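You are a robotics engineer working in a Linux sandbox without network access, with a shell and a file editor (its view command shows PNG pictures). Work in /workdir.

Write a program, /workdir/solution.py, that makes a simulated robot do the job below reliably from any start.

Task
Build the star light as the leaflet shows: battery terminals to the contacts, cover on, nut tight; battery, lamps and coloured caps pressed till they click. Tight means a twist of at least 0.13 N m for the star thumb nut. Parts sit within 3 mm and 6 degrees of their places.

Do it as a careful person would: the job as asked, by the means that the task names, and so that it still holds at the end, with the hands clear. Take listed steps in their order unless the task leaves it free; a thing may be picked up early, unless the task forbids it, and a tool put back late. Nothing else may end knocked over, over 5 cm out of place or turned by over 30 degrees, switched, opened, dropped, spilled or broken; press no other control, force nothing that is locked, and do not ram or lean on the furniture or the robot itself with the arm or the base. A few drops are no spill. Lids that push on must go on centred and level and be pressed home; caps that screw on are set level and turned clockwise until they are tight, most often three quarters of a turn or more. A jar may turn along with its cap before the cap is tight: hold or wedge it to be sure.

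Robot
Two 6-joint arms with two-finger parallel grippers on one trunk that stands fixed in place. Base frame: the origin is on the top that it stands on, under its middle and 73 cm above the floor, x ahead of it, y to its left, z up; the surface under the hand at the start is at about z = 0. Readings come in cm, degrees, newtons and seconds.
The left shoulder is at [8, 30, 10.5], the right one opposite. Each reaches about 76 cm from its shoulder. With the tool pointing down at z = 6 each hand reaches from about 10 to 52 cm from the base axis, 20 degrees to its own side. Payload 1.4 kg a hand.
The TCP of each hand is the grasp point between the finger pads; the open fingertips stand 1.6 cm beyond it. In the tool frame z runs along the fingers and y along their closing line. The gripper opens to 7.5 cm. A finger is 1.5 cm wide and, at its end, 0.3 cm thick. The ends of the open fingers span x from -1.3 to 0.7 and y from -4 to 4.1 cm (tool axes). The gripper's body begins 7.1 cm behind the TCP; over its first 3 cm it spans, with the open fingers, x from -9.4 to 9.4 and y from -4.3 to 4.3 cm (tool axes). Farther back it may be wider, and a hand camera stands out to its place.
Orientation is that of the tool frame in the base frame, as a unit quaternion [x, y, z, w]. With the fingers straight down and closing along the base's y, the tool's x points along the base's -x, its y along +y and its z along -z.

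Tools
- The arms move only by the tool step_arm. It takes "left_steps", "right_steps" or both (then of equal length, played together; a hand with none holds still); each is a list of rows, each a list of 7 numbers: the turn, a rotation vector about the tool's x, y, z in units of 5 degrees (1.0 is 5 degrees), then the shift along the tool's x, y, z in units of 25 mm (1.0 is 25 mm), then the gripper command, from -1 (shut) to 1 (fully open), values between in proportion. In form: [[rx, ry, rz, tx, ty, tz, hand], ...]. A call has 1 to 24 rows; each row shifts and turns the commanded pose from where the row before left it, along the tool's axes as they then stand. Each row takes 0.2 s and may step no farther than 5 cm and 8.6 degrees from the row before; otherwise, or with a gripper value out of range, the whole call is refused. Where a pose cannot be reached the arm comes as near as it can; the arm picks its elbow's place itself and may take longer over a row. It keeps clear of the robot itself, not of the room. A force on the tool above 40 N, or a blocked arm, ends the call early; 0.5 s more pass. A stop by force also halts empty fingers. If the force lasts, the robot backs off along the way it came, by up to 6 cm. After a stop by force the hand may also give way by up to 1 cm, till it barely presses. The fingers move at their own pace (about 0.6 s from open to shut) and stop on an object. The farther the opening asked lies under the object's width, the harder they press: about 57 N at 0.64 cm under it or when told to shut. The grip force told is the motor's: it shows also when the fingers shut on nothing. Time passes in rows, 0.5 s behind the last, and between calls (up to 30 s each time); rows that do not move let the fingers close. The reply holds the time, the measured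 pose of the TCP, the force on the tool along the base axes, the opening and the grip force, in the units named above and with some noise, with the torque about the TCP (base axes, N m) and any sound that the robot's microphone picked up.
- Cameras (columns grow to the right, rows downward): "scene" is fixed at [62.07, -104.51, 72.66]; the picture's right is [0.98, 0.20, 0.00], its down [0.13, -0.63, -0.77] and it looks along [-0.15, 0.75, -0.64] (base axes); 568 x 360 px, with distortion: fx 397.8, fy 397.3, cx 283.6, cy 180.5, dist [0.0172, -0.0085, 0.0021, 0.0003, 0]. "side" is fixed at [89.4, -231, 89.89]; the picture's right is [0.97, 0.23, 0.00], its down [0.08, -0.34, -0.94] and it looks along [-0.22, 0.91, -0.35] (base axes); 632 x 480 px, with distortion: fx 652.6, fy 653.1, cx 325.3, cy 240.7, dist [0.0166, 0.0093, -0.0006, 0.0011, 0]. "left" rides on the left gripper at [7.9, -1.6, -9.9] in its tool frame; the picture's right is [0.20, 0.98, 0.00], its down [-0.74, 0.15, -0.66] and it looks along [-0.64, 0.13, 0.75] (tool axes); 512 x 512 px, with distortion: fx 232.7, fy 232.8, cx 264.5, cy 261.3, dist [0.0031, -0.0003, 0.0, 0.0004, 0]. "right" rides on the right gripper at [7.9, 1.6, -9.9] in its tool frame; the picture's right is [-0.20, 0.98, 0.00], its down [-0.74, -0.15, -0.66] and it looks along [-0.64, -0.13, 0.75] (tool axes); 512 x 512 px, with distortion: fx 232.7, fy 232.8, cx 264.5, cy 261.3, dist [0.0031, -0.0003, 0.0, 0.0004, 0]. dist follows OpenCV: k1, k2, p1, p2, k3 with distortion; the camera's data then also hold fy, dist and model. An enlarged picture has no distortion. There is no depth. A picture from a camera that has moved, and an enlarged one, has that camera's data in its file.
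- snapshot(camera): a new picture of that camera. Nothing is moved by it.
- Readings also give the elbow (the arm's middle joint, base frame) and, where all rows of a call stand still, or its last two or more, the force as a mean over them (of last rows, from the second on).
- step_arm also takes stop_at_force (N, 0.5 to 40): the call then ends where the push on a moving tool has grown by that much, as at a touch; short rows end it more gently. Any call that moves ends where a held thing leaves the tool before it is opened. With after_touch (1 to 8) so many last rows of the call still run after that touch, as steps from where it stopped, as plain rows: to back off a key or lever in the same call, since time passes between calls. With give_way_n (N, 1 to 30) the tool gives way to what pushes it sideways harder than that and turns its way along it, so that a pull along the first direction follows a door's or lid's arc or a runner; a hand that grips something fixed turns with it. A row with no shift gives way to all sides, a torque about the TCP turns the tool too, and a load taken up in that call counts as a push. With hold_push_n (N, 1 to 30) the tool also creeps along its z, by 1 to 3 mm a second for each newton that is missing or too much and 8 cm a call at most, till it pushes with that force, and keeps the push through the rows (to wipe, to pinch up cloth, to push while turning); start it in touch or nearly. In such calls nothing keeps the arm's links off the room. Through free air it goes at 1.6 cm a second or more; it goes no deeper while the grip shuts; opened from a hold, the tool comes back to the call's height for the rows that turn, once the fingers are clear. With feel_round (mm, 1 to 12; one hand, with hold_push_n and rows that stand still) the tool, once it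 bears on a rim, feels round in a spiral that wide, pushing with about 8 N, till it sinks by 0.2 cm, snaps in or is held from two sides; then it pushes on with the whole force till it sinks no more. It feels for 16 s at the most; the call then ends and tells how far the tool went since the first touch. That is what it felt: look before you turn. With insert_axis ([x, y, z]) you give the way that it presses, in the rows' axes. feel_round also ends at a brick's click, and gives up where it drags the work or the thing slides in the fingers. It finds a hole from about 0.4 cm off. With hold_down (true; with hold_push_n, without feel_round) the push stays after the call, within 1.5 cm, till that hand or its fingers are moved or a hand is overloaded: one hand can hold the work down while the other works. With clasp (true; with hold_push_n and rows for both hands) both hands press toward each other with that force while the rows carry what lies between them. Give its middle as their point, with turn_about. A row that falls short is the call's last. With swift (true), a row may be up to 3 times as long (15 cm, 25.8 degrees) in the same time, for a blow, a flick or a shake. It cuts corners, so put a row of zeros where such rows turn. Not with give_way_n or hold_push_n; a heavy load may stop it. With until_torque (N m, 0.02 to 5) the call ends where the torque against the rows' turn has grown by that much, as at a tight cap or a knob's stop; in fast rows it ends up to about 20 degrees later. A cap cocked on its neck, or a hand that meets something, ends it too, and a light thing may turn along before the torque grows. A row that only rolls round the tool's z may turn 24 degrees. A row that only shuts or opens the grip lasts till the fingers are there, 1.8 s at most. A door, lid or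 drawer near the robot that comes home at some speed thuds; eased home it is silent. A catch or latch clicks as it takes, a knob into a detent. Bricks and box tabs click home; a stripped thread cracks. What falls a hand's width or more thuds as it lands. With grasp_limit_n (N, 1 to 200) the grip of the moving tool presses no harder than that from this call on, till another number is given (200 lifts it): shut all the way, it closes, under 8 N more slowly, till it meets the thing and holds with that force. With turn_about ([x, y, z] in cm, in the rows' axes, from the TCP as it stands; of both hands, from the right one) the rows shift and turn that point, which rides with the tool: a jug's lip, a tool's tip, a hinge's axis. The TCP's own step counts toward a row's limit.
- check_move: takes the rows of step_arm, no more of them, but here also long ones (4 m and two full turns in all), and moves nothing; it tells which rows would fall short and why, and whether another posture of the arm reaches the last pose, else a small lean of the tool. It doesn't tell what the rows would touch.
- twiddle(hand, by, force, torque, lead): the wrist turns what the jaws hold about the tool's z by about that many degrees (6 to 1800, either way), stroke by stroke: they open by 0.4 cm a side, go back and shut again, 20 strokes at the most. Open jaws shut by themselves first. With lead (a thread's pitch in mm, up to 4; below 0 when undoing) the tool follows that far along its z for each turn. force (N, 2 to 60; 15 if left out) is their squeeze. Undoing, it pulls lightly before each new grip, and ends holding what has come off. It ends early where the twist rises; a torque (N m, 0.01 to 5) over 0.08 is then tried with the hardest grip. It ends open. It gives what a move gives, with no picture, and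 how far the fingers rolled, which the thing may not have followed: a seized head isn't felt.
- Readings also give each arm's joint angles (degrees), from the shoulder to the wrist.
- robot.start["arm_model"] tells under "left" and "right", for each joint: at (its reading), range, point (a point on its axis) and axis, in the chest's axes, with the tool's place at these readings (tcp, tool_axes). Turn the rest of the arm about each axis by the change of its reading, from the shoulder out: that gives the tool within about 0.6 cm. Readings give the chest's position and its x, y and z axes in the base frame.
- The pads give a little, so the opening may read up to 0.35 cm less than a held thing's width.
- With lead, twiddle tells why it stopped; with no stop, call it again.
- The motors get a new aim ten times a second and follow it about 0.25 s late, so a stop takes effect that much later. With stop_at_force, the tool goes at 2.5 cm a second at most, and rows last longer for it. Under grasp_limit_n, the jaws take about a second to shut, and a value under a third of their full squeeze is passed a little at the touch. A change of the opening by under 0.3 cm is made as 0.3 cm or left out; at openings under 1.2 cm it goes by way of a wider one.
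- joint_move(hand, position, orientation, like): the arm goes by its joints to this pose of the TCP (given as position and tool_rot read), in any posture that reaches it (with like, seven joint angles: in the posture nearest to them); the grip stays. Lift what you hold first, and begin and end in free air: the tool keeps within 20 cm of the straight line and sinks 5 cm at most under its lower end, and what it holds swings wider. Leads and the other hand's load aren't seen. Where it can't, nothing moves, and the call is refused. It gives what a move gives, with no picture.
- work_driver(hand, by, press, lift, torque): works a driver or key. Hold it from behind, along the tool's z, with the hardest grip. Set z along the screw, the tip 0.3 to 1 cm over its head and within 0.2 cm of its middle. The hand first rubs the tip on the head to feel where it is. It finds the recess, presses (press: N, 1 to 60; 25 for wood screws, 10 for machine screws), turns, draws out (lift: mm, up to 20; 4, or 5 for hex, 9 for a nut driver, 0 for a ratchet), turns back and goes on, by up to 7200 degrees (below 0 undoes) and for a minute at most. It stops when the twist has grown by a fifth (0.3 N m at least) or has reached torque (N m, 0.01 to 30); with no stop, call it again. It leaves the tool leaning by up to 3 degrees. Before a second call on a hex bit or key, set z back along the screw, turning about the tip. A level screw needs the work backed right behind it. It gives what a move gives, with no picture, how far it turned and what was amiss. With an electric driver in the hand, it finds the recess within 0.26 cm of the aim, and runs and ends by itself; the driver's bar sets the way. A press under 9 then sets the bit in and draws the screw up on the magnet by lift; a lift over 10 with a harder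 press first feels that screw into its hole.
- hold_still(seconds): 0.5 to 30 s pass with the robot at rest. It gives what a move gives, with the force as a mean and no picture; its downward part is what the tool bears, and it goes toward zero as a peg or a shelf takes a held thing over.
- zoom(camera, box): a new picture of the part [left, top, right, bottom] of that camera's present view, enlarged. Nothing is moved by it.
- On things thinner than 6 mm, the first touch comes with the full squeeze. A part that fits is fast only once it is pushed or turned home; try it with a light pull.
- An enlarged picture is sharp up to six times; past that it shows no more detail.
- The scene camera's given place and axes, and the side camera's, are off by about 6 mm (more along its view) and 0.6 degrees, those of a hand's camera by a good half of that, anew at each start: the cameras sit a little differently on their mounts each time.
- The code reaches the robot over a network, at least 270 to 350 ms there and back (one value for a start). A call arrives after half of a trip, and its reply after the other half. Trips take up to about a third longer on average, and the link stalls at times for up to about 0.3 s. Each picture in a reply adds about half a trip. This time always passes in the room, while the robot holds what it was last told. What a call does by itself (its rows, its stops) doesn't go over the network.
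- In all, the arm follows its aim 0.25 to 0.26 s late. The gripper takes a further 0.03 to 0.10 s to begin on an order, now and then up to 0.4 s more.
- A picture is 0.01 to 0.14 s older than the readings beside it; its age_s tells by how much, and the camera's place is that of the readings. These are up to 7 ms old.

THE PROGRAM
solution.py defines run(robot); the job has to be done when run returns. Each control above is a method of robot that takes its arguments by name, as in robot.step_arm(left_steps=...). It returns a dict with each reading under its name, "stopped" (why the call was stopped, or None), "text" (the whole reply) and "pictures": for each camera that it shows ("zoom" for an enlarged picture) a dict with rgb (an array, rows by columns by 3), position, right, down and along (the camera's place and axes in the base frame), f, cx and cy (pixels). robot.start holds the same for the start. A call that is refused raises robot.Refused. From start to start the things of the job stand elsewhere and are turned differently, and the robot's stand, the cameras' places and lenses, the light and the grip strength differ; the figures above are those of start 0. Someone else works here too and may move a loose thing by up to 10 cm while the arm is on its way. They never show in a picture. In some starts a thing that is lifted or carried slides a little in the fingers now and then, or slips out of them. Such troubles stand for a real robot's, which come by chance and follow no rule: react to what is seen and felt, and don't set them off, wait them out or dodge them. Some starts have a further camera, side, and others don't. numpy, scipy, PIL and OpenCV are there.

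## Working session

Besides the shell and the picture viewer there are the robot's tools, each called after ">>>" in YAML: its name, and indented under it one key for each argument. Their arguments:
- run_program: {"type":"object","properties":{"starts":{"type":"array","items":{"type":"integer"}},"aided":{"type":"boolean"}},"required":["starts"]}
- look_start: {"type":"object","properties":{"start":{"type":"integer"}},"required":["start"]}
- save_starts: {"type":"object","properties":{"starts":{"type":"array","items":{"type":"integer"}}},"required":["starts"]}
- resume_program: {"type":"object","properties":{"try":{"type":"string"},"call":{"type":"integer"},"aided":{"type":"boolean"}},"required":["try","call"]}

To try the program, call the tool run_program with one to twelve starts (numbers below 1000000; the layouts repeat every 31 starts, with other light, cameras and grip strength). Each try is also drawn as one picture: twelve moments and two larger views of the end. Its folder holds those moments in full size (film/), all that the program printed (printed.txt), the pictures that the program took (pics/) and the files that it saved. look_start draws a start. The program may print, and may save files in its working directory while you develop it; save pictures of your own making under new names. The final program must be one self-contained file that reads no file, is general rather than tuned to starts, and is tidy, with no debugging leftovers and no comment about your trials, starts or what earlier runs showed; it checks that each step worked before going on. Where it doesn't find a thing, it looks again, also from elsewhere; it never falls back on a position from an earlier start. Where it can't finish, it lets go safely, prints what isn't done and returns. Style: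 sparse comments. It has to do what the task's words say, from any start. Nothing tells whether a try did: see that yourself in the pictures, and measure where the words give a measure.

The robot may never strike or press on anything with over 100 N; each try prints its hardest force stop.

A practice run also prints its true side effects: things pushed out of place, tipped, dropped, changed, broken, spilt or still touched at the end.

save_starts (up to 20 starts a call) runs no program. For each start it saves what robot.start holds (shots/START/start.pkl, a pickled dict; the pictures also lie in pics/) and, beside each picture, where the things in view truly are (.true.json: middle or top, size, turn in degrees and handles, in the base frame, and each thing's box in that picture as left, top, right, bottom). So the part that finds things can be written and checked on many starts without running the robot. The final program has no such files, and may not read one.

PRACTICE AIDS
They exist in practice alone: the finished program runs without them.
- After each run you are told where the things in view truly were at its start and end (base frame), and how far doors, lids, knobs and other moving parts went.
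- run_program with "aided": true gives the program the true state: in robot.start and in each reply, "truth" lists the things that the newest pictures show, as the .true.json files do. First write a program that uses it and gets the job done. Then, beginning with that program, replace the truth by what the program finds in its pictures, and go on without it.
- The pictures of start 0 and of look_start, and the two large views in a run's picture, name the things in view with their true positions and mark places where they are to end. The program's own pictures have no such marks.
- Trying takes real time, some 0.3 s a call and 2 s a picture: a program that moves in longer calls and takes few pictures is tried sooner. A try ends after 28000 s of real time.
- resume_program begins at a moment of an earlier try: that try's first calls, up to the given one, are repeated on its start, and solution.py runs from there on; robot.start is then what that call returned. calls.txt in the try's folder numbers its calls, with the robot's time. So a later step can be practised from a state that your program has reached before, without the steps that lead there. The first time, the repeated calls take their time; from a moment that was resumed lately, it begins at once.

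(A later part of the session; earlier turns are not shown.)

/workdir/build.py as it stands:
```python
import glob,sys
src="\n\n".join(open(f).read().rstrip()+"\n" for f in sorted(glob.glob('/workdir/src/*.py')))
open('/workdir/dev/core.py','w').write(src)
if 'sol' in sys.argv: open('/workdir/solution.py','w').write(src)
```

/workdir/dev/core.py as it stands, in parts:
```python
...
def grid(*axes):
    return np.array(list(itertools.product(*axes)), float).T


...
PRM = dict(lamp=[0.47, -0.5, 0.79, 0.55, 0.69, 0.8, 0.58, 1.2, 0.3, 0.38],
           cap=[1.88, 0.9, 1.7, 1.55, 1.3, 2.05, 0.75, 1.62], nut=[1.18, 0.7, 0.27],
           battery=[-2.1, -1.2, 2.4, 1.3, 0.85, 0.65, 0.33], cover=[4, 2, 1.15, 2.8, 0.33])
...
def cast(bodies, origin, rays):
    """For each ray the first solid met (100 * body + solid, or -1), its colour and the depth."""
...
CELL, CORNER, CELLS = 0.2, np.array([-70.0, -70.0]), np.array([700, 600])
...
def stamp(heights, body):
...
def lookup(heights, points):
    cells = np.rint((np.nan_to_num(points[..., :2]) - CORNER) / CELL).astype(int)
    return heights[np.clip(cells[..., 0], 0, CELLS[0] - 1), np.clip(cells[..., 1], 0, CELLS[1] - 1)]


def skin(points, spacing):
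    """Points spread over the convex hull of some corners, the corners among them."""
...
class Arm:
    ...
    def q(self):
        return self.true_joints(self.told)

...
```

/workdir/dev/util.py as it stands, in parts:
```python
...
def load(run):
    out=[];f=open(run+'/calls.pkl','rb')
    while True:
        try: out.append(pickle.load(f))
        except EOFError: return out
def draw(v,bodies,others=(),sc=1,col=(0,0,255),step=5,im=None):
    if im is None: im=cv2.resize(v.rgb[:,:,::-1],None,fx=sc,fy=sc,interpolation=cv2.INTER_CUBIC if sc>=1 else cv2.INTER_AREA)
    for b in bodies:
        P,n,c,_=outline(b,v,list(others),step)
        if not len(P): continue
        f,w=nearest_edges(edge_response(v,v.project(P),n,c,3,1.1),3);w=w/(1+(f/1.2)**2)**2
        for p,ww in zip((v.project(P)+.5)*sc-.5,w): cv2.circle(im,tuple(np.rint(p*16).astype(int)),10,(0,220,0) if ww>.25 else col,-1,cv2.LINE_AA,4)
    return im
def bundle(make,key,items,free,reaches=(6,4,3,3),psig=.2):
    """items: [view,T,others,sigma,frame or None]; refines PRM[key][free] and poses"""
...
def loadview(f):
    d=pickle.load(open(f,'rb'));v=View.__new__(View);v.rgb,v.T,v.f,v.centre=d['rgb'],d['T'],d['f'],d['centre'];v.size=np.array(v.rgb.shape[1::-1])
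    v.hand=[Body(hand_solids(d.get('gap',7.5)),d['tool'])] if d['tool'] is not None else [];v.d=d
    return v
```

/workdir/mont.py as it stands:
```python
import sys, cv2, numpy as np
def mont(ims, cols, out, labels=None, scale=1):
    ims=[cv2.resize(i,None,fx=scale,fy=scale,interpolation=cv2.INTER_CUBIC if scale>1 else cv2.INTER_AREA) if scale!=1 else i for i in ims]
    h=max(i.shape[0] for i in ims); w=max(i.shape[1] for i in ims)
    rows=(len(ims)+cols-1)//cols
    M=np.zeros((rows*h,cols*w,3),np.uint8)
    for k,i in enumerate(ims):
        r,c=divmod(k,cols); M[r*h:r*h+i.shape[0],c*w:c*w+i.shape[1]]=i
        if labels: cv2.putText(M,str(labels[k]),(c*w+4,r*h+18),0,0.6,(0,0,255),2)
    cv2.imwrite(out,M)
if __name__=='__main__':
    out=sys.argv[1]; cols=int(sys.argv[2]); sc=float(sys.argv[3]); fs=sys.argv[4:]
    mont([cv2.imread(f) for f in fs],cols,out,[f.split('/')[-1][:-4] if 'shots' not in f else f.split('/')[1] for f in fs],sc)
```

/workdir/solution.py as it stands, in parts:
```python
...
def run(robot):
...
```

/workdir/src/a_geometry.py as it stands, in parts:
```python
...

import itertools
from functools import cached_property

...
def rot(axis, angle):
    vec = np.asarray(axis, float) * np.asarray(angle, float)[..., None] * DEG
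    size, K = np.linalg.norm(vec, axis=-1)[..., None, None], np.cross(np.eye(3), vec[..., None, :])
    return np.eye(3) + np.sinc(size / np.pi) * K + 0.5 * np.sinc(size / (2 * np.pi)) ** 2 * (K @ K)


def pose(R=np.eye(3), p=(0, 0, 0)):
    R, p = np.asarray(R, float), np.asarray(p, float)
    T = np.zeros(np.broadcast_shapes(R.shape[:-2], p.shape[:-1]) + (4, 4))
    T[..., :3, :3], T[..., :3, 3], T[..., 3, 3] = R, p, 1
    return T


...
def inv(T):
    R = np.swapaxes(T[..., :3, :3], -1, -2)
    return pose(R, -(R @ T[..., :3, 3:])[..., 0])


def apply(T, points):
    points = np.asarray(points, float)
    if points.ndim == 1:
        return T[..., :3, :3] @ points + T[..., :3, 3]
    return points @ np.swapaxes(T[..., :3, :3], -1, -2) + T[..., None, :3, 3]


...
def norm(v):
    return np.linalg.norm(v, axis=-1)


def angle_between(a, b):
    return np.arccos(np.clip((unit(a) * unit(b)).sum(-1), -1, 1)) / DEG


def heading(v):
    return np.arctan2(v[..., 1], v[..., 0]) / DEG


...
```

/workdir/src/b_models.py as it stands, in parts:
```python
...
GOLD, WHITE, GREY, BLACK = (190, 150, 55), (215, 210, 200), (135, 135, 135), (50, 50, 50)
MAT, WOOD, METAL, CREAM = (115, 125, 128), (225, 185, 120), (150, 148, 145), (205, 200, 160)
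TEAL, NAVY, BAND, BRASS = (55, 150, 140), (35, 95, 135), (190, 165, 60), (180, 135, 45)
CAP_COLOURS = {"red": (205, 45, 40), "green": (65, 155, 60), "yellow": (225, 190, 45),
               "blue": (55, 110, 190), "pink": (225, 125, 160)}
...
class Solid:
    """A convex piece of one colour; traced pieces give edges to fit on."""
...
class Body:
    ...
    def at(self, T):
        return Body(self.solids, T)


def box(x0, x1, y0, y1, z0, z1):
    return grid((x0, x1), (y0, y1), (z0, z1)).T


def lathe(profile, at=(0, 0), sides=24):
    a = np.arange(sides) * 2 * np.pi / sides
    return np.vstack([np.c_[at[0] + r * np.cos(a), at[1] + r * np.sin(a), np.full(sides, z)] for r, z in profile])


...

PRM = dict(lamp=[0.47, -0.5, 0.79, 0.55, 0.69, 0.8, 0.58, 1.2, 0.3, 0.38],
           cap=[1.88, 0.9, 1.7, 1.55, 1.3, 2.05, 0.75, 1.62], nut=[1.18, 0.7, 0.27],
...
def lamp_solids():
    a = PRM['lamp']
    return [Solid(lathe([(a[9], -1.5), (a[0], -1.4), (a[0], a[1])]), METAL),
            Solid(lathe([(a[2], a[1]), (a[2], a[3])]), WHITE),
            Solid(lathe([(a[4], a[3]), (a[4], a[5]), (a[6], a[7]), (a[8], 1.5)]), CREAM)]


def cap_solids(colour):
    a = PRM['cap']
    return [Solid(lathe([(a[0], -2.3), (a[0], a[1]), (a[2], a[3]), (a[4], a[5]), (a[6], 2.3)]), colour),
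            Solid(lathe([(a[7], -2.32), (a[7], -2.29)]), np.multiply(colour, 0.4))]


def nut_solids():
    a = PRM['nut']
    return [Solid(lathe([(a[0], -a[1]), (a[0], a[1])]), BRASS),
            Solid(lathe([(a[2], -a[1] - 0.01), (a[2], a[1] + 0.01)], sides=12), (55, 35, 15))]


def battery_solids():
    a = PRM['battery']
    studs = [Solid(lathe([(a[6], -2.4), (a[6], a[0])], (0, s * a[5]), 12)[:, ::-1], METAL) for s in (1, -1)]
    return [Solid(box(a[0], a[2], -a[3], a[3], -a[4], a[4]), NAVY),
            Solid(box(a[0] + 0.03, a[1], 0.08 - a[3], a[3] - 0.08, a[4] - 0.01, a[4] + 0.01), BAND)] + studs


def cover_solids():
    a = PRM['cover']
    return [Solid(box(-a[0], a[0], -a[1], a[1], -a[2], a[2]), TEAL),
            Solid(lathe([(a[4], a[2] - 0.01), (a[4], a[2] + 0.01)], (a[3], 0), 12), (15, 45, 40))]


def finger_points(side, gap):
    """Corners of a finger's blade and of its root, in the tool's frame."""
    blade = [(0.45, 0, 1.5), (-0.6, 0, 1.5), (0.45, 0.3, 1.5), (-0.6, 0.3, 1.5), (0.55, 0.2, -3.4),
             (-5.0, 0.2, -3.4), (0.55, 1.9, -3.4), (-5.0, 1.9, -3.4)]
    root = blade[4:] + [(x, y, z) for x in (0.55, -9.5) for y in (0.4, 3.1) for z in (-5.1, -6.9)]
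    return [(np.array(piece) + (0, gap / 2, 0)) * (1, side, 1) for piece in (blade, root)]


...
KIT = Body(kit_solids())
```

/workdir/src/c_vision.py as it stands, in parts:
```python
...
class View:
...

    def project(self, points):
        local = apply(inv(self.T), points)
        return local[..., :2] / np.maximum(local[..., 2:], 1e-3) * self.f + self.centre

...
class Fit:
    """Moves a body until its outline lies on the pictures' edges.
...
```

View /workdir/view/a.png

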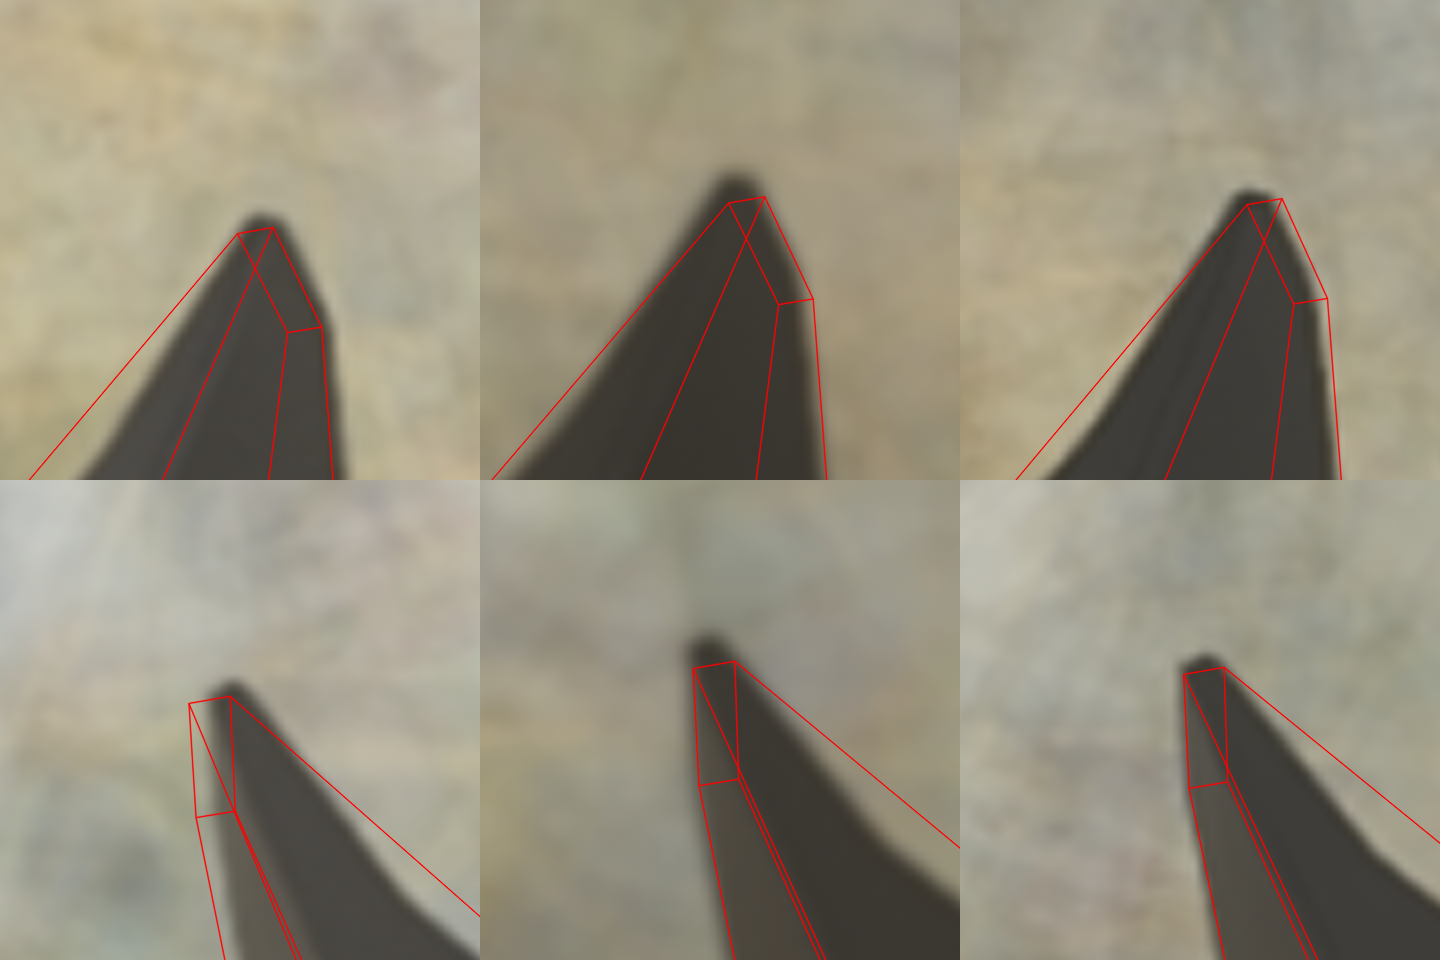

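```bash
cd /workdir && python3 - <<'E'
p='/workdir/src/b_models.py';s=open(p).read()
s=s.replace("blade = [(0.45, 0, 1.5), (-0.6, 0, 1.5), (0.45, 0.3, 1.5), (-0.6, 0.3, 1.5), (0.55, 0.2, -3.4),","blade = [(0.45, 0, 1.6), (-0.55, 0, 1.6), (0.45, 0.3, 1.6), (-0.55, 0.3, 1.6), (0.55, 0.2, -3.4),")
open(p,'w').write(s)
p='/workdir/src/c_vision.py';s=open(p).read()
s=s.replace('''    def project(self, points):''','''    def crop(self, point, span, scale):
        """The part round a point, `span` cm wide, at no more than `scale` pixels a cm."""
        shrink, view = min(1.0, scale / abs(self.scale(point))), copy.copy(self)
        half = span * abs(self.scale(point)) / 2
        low, high = (np.clip(self.project(point) + s * half, 0, self.size).astype(int) for s in (-1, 1))
        if (high - low).min() < 12:
            return None
        vars(view).pop("features", None)
        view.rgb = cv2.resize(self.rgb[low[1]:high[1], low[0]:high[0]], None, fx=shrink, fy=shrink,
                              interpolation=cv2.INTER_AREA)
        view.f, view.centre = self.f * shrink, (self.centre - low + 0.5) * shrink - 0.5
        view.size = np.array(view.rgb.shape[1::-1])
        return view

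    def onto(self, pixels, height):
        """Where the rays through some pixels meet a level plane."""
        rays = self.rays(np.atleast_2d(pixels))
        return self.T[:3, 3] + rays * ((height - self.T[2, 3]) / np.minimum(rays[:, 2], -1e-3))[:, None]

    def project(self, points):''')
open(p,'w').write(s)
p='/workdir/src/a_geometry.py';s=open(p).read()
s=s.replace("import itertools\n","import copy\nimport itertools\n")
open(p,'w').write(s)
E
cat > src/f_parts.py <<'E'
# ------------------------------------------------------------------- parts

class Kind:
    """A sort of part: its shape, and the turns about level axes in which it can lie."""

    def __init__(self, name, solids, rests, is_round=True):
        self.name, self.shape, self.is_round = name, Body(solids), is_round
        self.rests = [rot(axis, angle) for axis, angle in rests]
        self.skin = np.vstack([skin(solid.points, 0.5) for solid in solids])
        self.radius = norm(self.shape.points).max()

    def lying(self, R, xy, level):
        return pose(R, (*xy, level - (self.shape.points @ R[2]).min()))


LAMP = Kind("lamp", lamp_solids(), [(Y, 90)])
NUT = Kind("nut", nut_solids(), [(Y, 0), (Y, 90)])
BATTERY = Kind("battery", battery_solids(), [(X, 0), (X, 90), (X, -90)], False)
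COVER = Kind("cover", cover_solids(), [(X, 0)], False)
CAPS = {name: Kind(f"{name} cap", cap_solids(colour), [(Y, 90), (Y, 0), (Y, 180)])
        for name, colour in CAP_COLOURS.items()}


class Part:
    def __init__(self, kind):
        self.kind, self.body, self.in_hand, self.fitted = kind, None, None, False


def terrain(ground, xy, radius):
    """The usual height under a disc, and whether there is a step in it."""
    a = np.arange(24) * 2.4
    heights = lookup(ground, xy + radius * np.sqrt(np.arange(24) / 23)[:, None] * np.c_[np.cos(a), np.sin(a)])
    return float(np.median(heights)), np.ptp(heights) > 0.3


def refit(kind, T, views, others, ground, reaches=(12, 6, 4, 3), spread=0.5, turn=12.0, scale=22):
    """Fits a part that lies on the ground near the pose T."""
    views = [crop for view in views if (crop := view.crop(T[:3, 3], 2 * kind.radius + 5, scale))]
    level, step = terrain(ground, T[:2, 3], kind.radius * 0.9)
    lean = 12.0 if step else 0.7
    return Fit(kind.shape.at(T), views, others, [spread, spread, 0.3 if step else 0.04, lean, lean, turn],
               reaches=reaches, slack=0.06, step=4)


def identify(kind, view, point, others, ground):
    """The best of all ways in which a part may lie where the view shows a point."""
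    scale, pixel, fits = 50 / kind.radius ** 0.8 / 1.6, view.project(point), []
    for R in kind.rests:
        upright = kind.is_round and abs(R[2, 2]) > 0.9
        height = kind.lying(R, (0, 0), 0)[2, 3]
        level = terrain(ground, point[:2], kind.radius / 2)[0]
        xy = view.onto(pixel, level + height)[0, :2]
        for yaw in [0] if upright else range(0, 360, 30):
            T = kind.lying(rot(Z, yaw) @ R, xy, level)
            fits.append(refit(kind, T, [view], others, ground, (20, 10, 5, 3), 0.25 * kind.radius + 0.2, 15, scale))
    fits.sort(key=lambda fit: -fit.support)
    fits = [refit(kind, fit.T, [view], others, ground, (10, 5, 4, 3), 0.2, 6, 1.5 * scale) for fit in fits[:5]]
    return sorted(fits, key=lambda fit: -fit.support)
E
python3 build.py; cd dev; cat >> util.py <<'E'
def kind_of(name):
    if 'cap' in name: return CAPS[name.split()[0]]
    return {'push-in lamp':LAMP,'star thumb nut':NUT,'block battery':BATTERY,'star battery cover':COVER}.get(name)
def true_kit(run):
    s=int(run.split('start')[1].split('/')[0].split('_')[0])%31
    return pose(rot(Z,-45),{17:(35.54,-25.26,0),27:(39.04,-21.76,0),28:(39.04,-21.76,0)}.get(s,(42.54,-18.26,0)))
G0=stamp(np.zeros(CELLS,np.float32),KIT)
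E
export OMP_NUM_THREADS=1; cat > t16.py <<'E'
from util import *
out=[];rng=np.random.default_rng(0)
for f in sorted(glob.glob('/workdir/runs/008_*/zoom*.view')):
    v=loadview(f);t=v.d['truth'];k=kind_of(t['name'])
    if k is None: continue
    p=apply(inv(true_kit(f)),t['centre']);t0=time.time()
    fits=identify(k,v,p+rng.normal(size=3)*(.2,.2,0),[KIT],G0);b=fits[0]
    out.append((f,k.name,b.T,b.support));ax=b.T[:3,2] if k.is_round else b.T[:3,0]
    print(f[18:-5],k.name,'sup',np.array([x.support for x in fits]),'err',b.T[:3,3]-p,'yaw',round((heading(ax)-45+180)%360-180),t['yaw'],'tilt',round(angle_between(b.T[:3,2],Z)),t['tilt'],round(time.time()-t0,1))
pickle.dump(out,open('t16.pkl','wb'))
E
python3 t16.py > t16.txt; wc -l t16.txt; sort -k2,3 t16.txt | awk 'NR%2==0' | cut -c1-150
```

```text
72 t16.txt
start19/zoom0_1 battery sup [0.31 0.31 0.31 0.29 0.27] err [-0.08  0.22 -0.06] yaw 80 80.0 tilt 0 0 0.6
start3/zoom1_1 battery sup [0.45 0.45 0.45 0.45 0.44] err [-0.35  0.4  -0.5 ] yaw 137 139.0 tilt 4 0 0.6
start19/zoom3_10 blue cap sup [0.55 0.5  0.47 0.35 0.31] err [-0.12 -0.25  0.13] yaw -54 3.0 tilt 142 143 0.2
start3/zoom3_10 blue cap sup [0.45 0.45 0.36 0.3  0.3 ] err [-0.03  0.05 -0.  ] yaw 28 118.0 tilt 91 90 0.3
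start12/zoom2_0 cover sup [0.94 0.94 0.94 0.86 0.86] err [-0.18  0.15 -0.21] yaw 72 72.0 tilt 1 0 0.2
start17/zoom1_0 cover sup [0.92 0.92 0.92 0.87 0.87] err [-0.3   0.27 -0.07] yaw -162 -162.0 tilt 0 0 0.2
start20/zoom1_0 cover sup [0.95 0.95 0.95 0.88 0.88] err [ 0.11  0.09 -0.05] yaw -69 -69.0 tilt 0 0 0.2
start8/zoom1_0 cover sup [0.79 0.78 0.75 0.65 0.65] err [-0.13  0.29 -0.09] yaw 63 63.0 tilt 3 0 0.2
start19/zoom3_6 green cap sup [0.75 0.74 0.74 0.31 0.3 ] err [ 0.08 -0.14 -0.04] yaw -169 -79.0 tilt 90 90 0.3
start3/zoom3_6 green cap sup [0.75 0.75 0.72 0.48 0.46] err [-0.04 -0.07 -0.22] yaw 9 99.0 tilt 90 90 0.3
start8/zoom3_6 green cap sup [0.67 0.67 0.67 0.24 0.24] err [ 0.01 -0.1  -0.04] yaw 132 -137.0 tilt 90 90 0.3
start12/zoom1_3 lamp sup [0.44 0.4  0.4  0.25 0.18] err [-0.13  0.08 -0.03] yaw 133 45.0 tilt 91 90 0.3
start12/zoom1_7 lamp sup [0.5  0.5  0.5  0.26 0.25] err [-0.11  0.08 -0.01] yaw 78 -11.0 tilt 90 90 0.2
start12/zoom2_9 lamp sup [0.55 0.55 0.55 0.54 0.22] err [-0.14 -0.03 -0.02] yaw 161 -111.0 tilt 90 90 0.2
start17/zoom1_3 lamp sup [0.29 0.27 0.2  0.2  0.17] err [-0.31  0.25  0.1 ] yaw -38 52.0 tilt 92 90 0.2
start17/zoom1_9 lamp sup [0.49 0.49 0.49 0.24 0.24] err [-0.24  0.27 -0.02] yaw 16 -74.0 tilt 90 90 0.2
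start19/zoom0_3 lamp sup [0.55 0.55 0.55 0.32 0.32] err [-0.07  0.2  -0.01] yaw -112 -23.0 tilt 90 90 0.2
start20/zoom0_7 lamp sup [0.47 0.47 0.47 0.25 0.25] err [ 0.09  0.01 -0.02] yaw 118 28.0 tilt 90 90 0.2
start20/zoom1_9 lamp sup [0.24 0.24 0.16 0.13 0.12] err [-0.02  0.14 -0.01] yaw 66 156.0 tilt 90 90 0.2
start3/zoom1_11 lamp sup [0.52 0.5  0.5  0.5  0.2 ] err [-0.13  0.08 -0.02] yaw -7 -97.0 tilt 90 90 0.3
start3/zoom1_9 lamp sup [0.55 0.55 0.55 0.22 0.21] err [-0.12  0.11 -0.03] yaw -21 -111.0 tilt 90 90 0.2
start8/zoom0_7 lamp sup [0.56 0.56 0.56 0.55 0.18] err [ 0.04  0.1  -0.02] yaw -9 -101.0 tilt 90 90 0.2
start8/zoom1_5 lamp sup [0.3  0.3  0.18 0.18 0.12] err [-0.17  0.4  -0.01] yaw 79 -11.0 tilt 90 90 0.2
start8/zoom1_9 lamp sup [0.23 0.22 0.22 0.2  0.14] err [ 0.08  0.42 -0.11] yaw -124 -12.0 tilt 90 77 0.2
start12/zoom1_2 nut sup [0.73 0.24 0.24 0.19 0.18] err [-0.13  0.07  0.02] yaw -26 -80.0 tilt 0 0 0.3
start17/zoom1_2 nut sup [0.66 0.22 0.2  0.2  0.2 ] err [-0.32  0.25  0.02] yaw 14 -164.0 tilt 0 0 0.2
start3/zoom1_2 nut sup [0.67 0.22 0.22 0.21 0.21] err [-0.18  0.11 -0.  ] yaw 177 -93.0 tilt 1 0 0.2
start17/zoom0_12 pink cap sup [0.64 0.64 0.34 0.34 0.34] err [-0.29  0.01 -0.01] yaw 135 -135.0 tilt 90 90 0.2
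start19/zoom1_12 pink cap sup [0.54 0.54 0.5  0.49 0.39] err [-0.38 -0.08  0.02] yaw -29 61.0 tilt 91 90 0.3
start20/zoom3_12 pink cap sup [0.8  0.8  0.77 0.57 0.53] err [ 0.07 -0.04 -0.14] yaw 71 161.0 tilt 92 90 0.2
start8/zoom2_12 pink cap sup [0.53 0.53 0.49 0.49 0.25] err [-1.42 -0.45 -0.01] yaw 147 56.0 tilt 90 90 0.2
start17/zoom3_4 red cap sup [0.69 0.68 0.48 0.44 0.4 ] err [ 0.   -0.14  0.08] yaw 178 -91.0 tilt 92 90 0.3
start3/zoom3_4 red cap sup [0.76 0.74 0.46 0.31 0.25] err [ 0.17  0.06 -0.23] yaw 97 -173.0 tilt 93 90 0.3
start17/zoom2_8 yellow cap sup [0.72 0.72 0.7  0.38 0.29] err [-0.11  0.03 -0.02] yaw -179 -89.0 tilt 90 90 0.3
start3/zoom2_8 yellow cap sup [0.5  0.49 0.38 0.38 0.38] err [ 0.07 -0.02 -0.  ] yaw -63 27.0 tilt 91 90 0.3
start8/zoom3_8 yellow cap sup [0.67 0.67 0.67 0.35 0.35] err [-0.02  0.04 -0.03] yaw -141 -51.0 tilt 91 90 0.3
```

```bash
cd /workdir/dev; export OMP_NUM_THREADS=1; cat > t17.py <<'E'
from util import *
out=pickle.load(open('t16.pkl','rb'))
sg=[.3,.3,.03,.3,.3,5]
def items(name,thr): return [[loadview(f),T,[KIT],sg,None] for f,n,T,s in out if name in n and s>thr]
ims=[]
for name,make,free,thr in (('lamp',lamp_solids,range(10),.4),('nut',nut_solids,[0,2],.5),('cover',cover_solids,[0,1,3,4],.5),('battery',battery_solids,[0,1,2,3,5,6],.25),('pink',lambda:cap_solids(CAP_COLOURS['pink']),range(8),.5),('green',lambda:cap_solids(CAP_COLOURS['green']),range(8),.5),('red',lambda:cap_solids(CAP_COLOURS['red']),range(8),.5)):
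    it=items(name,thr);print(len(it),end=' ');bundle(make,name if name in PRM else 'cap',it,list(free),(8,6,4,4,3))
    for v,T,*_ in it[:(6 if name in('lamp','battery') else 2)]:
        c=v.crop(T[:3,3],{'lamp':4.5,'nut':4.5,'cover':11}.get(name,7.5),999);sc=300/c.size.max();ims.append(draw(c,[Body(make(),T)],[KIT],sc))
mont(ims,6,'/workdir/view/a.png')
E
python3 t17.py
```

```text
21 lamp [0.5, -0.486, 0.785, 0.563, 0.672, 0.964, 0.468, 1.348, 0.293, 0.375] support 0.49
6 nut [1.178, 0.7, 0.277] support 0.47
7 cover [4.01, 1.986, 1.15, 2.812, 0.359] support 0.65
4 battery [-2.147, -1.137, 2.34, 1.277, 0.85, 0.689, 0.331] support 0.36
7 cap [1.916, 0.99, 1.631, 1.648, 1.268, 1.992, 0.551, 1.614] support 0.48
6 cap [1.906, 1.049, 1.604, 1.697, 0.7, 2.286, 0.519, 1.226] support 0.47
5 cap [1.911, 0.964, 1.626, 1.645, 0.584, 2.33, 0.519, 1.657] support 0.5
```

View /workdir/view/a.png

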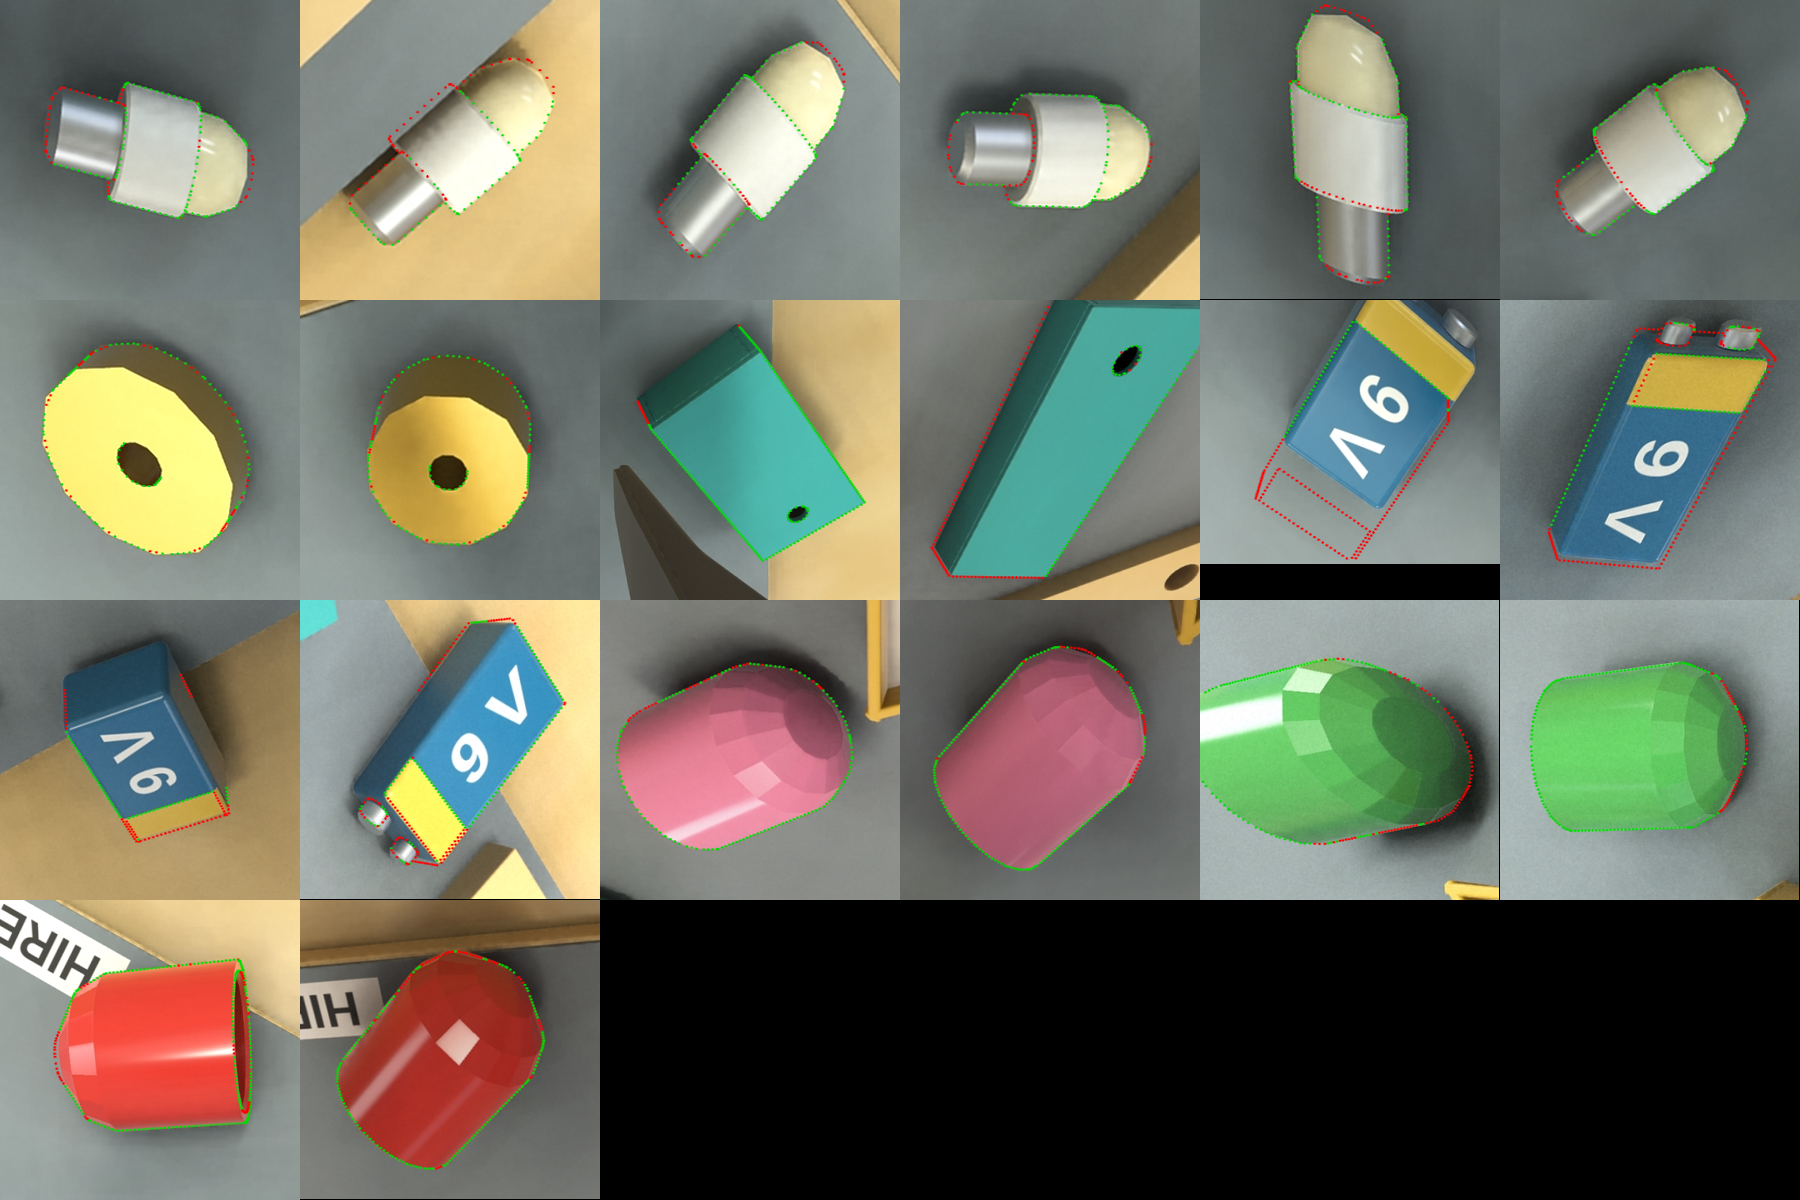

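```bash
cd /workdir && python3 - <<'E'
p='/workdir/src/b_models.py';s=open(p).read()
i=s.index('PRM = dict');j=s.index('def nut_solids')
s=s[:i]+'''PRM = dict(lamp=[0.5, -0.49, 0.785, 0.56, 0.67, 0.96, 0.46, 1.3, 0.25, 0.375, -1.47, 1.42],
           cap=[1.91, 1.0, 1.62, 1.66, 0.72, 2.28, -2.3, 1.62], nut=[1.178, 0.7, 0.277],
           battery=[-2.05, -1.13, 2.34, 1.26, 0.85, 0.65, 0.31, -2.4, -1.97, 1.15], cover=[4, 2, 1.15, 2.81, 0.355])


def lamp_solids():
    a = PRM['lamp']
    return [Solid(lathe([(a[9], a[10]), (a[0], a[10] + 0.1), (a[0], a[1])]), METAL),
            Solid(lathe([(a[2], a[1]), (a[2], a[3])]), WHITE),
            Solid(lathe([(a[4], a[3]), (a[4], a[5]), (a[6], a[7]), (a[8], a[11])]), CREAM)]


def cap_solids(colour):
    a = PRM['cap']
    return [Solid(lathe([(a[0], a[6]), (a[0], a[1]), (a[2], a[3]), (a[4], a[5])]), colour),
            Solid(lathe([(a[7], a[6] - 0.02), (a[7], a[6] + 0.01)]), np.multiply(colour, 0.4))]


'''+s[j:]
i=s.index('def battery_solids');j=s.index('def cover_solids')
s=s[:i]+'''def battery_solids():
    a = PRM['battery']
    studs = [Solid(lathe([(a[6], a[7]), (a[6], a[0])], (0, s * a[5]), 12)[:, ::-1], METAL) for s in (1, -1)]
    block = [box(a[0] + 0.1 * x, a[2] - 0.1 * x, 0.1 * y - a[3], a[3] - 0.1 * y, 0.1 * z - a[4], a[4] - 0.1 * z)
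             for x, y, z in 1 - np.eye(3)]
    return [Solid(np.vstack(block), NAVY),
            Solid(box(a[8], a[1], -a[9], a[9], a[4] - 0.01, a[4] + 0.01), BAND)] + studs


'''+s[j:]
open(p,'w').write(s)
E
python3 build.py; cd dev; export OMP_NUM_THREADS=1; python3 t16.py > t16.txt; grep battery t16.txt; cat > t17.py <<'E'
from util import *
out=pickle.load(open('t16.pkl','rb'))
sg=[.3,.3,.03,.3,.3,5]
def items(name,thr): return [[loadview(f).crop(T[:3,3],9,40),T,[KIT],sg,None] for f,n,T,s in out if name in n and s>thr]
for name,make,free,thr in (('lamp',lamp_solids,range(12),.4),('battery',battery_solids,[0,1,2,3,5,6,7,8,9],.45),('pink',lambda:cap_solids(CAP_COLOURS['pink']),[0,1,2,3,4,6,7],.5),('green',lambda:cap_solids(CAP_COLOURS['green']),[0,1,2,3,4,6,7],.5),('red',lambda:cap_solids(CAP_COLOURS['red']),[0,1,2,3,4,6,7],.5)):
    it=items(name,thr);print(len(it),end=' ');bundle(make,name if name in PRM else 'cap',it,list(free),(8,6,4,4,3))
# colours
gain={}
for run in sorted(glob.glob('/workdir/runs/008_*')):
    m=[];w=[];o=[]
    for f in glob.glob(run+'/wide*.view'):
        v=loadview(f);px=grid(range(4,512,8),range(4,300,8)).T;ow,c,_=cast([KIT]+v.hand,v.T[:3,3],v.rays(px));col=v.rgb[px[:,1].astype(int),px[:,0].astype(int)]
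        for L,C in((m,MAT),(w,WHITE),(o,WOOD)):
            if (c==C).all(1).sum()>20: L.append(np.median(col[(c==C).all(1)],0))
    print(run[-8:],'mat',(np.array(m)/np.mean(m,1)[:,None]).mean(0),(np.array(m)/np.mean(m,1)[:,None]).std(0),np.mean(m,1),'white',np.median(w,0),'wood',np.median(o,0))
    gain[run]=np.array(MAT)/np.mean(MAT)/(np.array(m)/np.mean(m,1)[:,None]).mean(0)
pickle.dump(gain,open('gain.pkl','wb'))
st={}
for f,n,T,s in out:
    if s<.45: continue
    k=[q for q in [LAMP,NUT,BATTERY,COVER,*CAPS.values()] if q.name==n][0];v=loadview(f).crop(T[:3,3],2*k.radius+2,15)
    px=grid(range(v.size[0]),range(v.size[1])).T;ow,c,_=cast([k.shape.at(T),KIT]+v.hand,v.T[:3,3],v.rays(px));col=v.rgb[px[:,1].astype(int),px[:,0].astype(int)]*gain[f.rsplit('/',1)[0]]
    for j in range(3):
        if (ow==j).sum()>25: st.setdefault((n,j),[]).append(np.median(col[ow==j],0))
for k,v in sorted(st.items()):
    v=np.array(v);ch=v/v.sum(1)[:,None];print(k,len(v),v.mean(0).round(),ch.mean(0),ch.std(0).round(3),v.sum(1).min()//3,v.sum(1).max()//3)
E
python3 t17.py
```

```text
start12/zoom1_1 battery sup [0.42 0.41 0.41 0.29 0.29] err [-0.13  0.12 -0.05] yaw -49 -49.0 tilt 1 0 0.6
start19/zoom0_1 battery sup [0.49 0.47 0.45 0.41 0.3 ] err [-0.06  0.27 -0.06] yaw 80 80.0 tilt 1 0 0.6
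start20/zoom1_1 battery sup [0.6  0.59 0.48 0.47 0.41] err [-0.18  0.48 -0.69] yaw -57 -57.0 tilt 15 16 0.7
start3/zoom1_1 battery sup [0.58 0.56 0.54 0.46 0.44] err [-0.27  0.18 -0.09] yaw 137 139.0 tilt 5 0 0.6
21 lamp [0.495, -0.497, 0.782, 0.552, 0.671, 0.946, 0.455, 1.348, 0.203, 0.154, -1.514, 1.417] support 0.55
3 battery [-2.117, -1.131, 2.309, 1.269, 0.85, 0.644, 0.29, -2.385, -1.952, 1.21] support 0.48
7 cap [1.919, 1.116, 1.607, 1.788, 0.854, 2.28, -2.202, 1.62] support 0.61
6 cap [1.905, 1.103, 1.613, 1.741, 0.806, 2.28, -2.243, 1.434] support 0.54
5 cap [1.926, 0.959, 1.617, 1.716, 0.743, 2.28, -2.262, 1.682] support 0.61
_start12 mat [0.96 1.03 1.01] [0.02 0.01 0.01] [146.67 149.   126.   161.67 157.   136.  ] white [242.5 241.  225.5] wood [235.5 208.  158. ]
_start17 mat [1.   1.02 0.97] [0.02 0.01 0.01] [126.33 121.   110.33 139.67 121.33 119.67] white [207.5 195.  179. ] wood [216.5 181.5 126. ]
_start19 mat [0.96 1.03 1.01] [0.02 0.01 0.01] [141.33 148.33 147.33 140.67 131.33 147.  ] white [239. 238. 228.] wood [224.25 209.75 150.5 ]
_start20 mat [0.97 1.02 1.  ] [0.03 0.02 0.02] [145.   133.33 128.67 142.33 141.67 140.67] white [224. 218. 200.] wood [228.5 202.  147. ]
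8_start3 mat [0.96 1.03 1.01] [0.01 0.01 0.01] [155.   149.67 131.67 154.33 144.33 159.  ] white [246. 243. 228.] wood [240.75 211.5  151.  ]
8_start8 mat [0.99 1.03 0.98] [0.01 0.01 0.01] [107.67 135.67 143.   139.33 134.67 123.33] white [208.5  199.75 182.25] wood [213.5 189.  137.5]
('battery', 0) 3 [ 59. 118. 159.] [0.18 0.35 0.47] [0.01 0.01 0.01] 97.0 138.0
('battery', 1) 3 [212. 195.  85.] [0.43 0.39 0.17] [0.01 0.02 0.01] 145.0 199.0
('battery', 2) 2 [140. 144. 146.] [0.33 0.33 0.34] [0.01 0.   0.01] 139.0 147.0
('blue cap', 0) 5 [ 69. 123. 193.] [0.18 0.32 0.5 ] [0.02 0.   0.02] 88.0 167.0
('blue cap', 1) 2 [16. 41. 78.] [0.11 0.3  0.59] [0.02 0.01 0.03] 33.0 56.0
('cover', 0) 7 [ 77. 172. 172.] [0.18 0.41 0.41] [0.01 0.01 0.01] 130.0 161.0
('cover', 1) 7 [17. 26. 25.] [0.2  0.42 0.38] [0.07 0.05 0.03] 2.0 39.0
('green cap', 0) 6 [ 86. 169.  89.] [0.25 0.49 0.26] [0.   0.01 0.01] 91.0 132.0
('lamp', 0) 18 [141. 143. 145.] [0.33 0.33 0.34] [0.01 0.   0.01] 115.0 173.0
('lamp', 1) 18 [215. 219. 217.] [0.33 0.34 0.33] [0.   0.   0.01] 169.0 253.0
('lamp', 2) 18 [218. 217. 185.] [0.35 0.35 0.3 ] [0.01 0.   0.01] 166.0 247.0
('nut', 0) 6 [186. 154.  68.] [0.46 0.38 0.16] [0.03 0.01 0.03] 95.0 208.0
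('nut', 1) 6 [62. 45. 20.] [0.48 0.36 0.16] [0.09 0.02 0.08] 33.0 55.0
('pink cap', 0) 7 [208. 129. 159.] [0.42 0.26 0.32] [0.01 0.01 0.  ] 110.0 201.0
('pink cap', 1) 2 [91. 44. 60.] [0.47 0.22 0.31] [0.01 0.01 0.  ] 48.0 81.0
('red cap', 0) 5 [209.  67.  58.] [0.63 0.2  0.17] [0.01 0.01 0.  ] 79.0 123.0
('red cap', 1) 1 [126.  48.  42.] [0.58 0.22 0.2 ] [0. 0. 0.] 71.0 71.0
('yellow cap', 0) 5 [224. 197.  67.] [0.46 0.4  0.14] [0.01 0.   0.01] 148.0 175.0
('yellow cap', 1) 1 [111.  90.  17.] [0.51 0.41 0.08] [0. 0. 0.] 72.0 72.0
```

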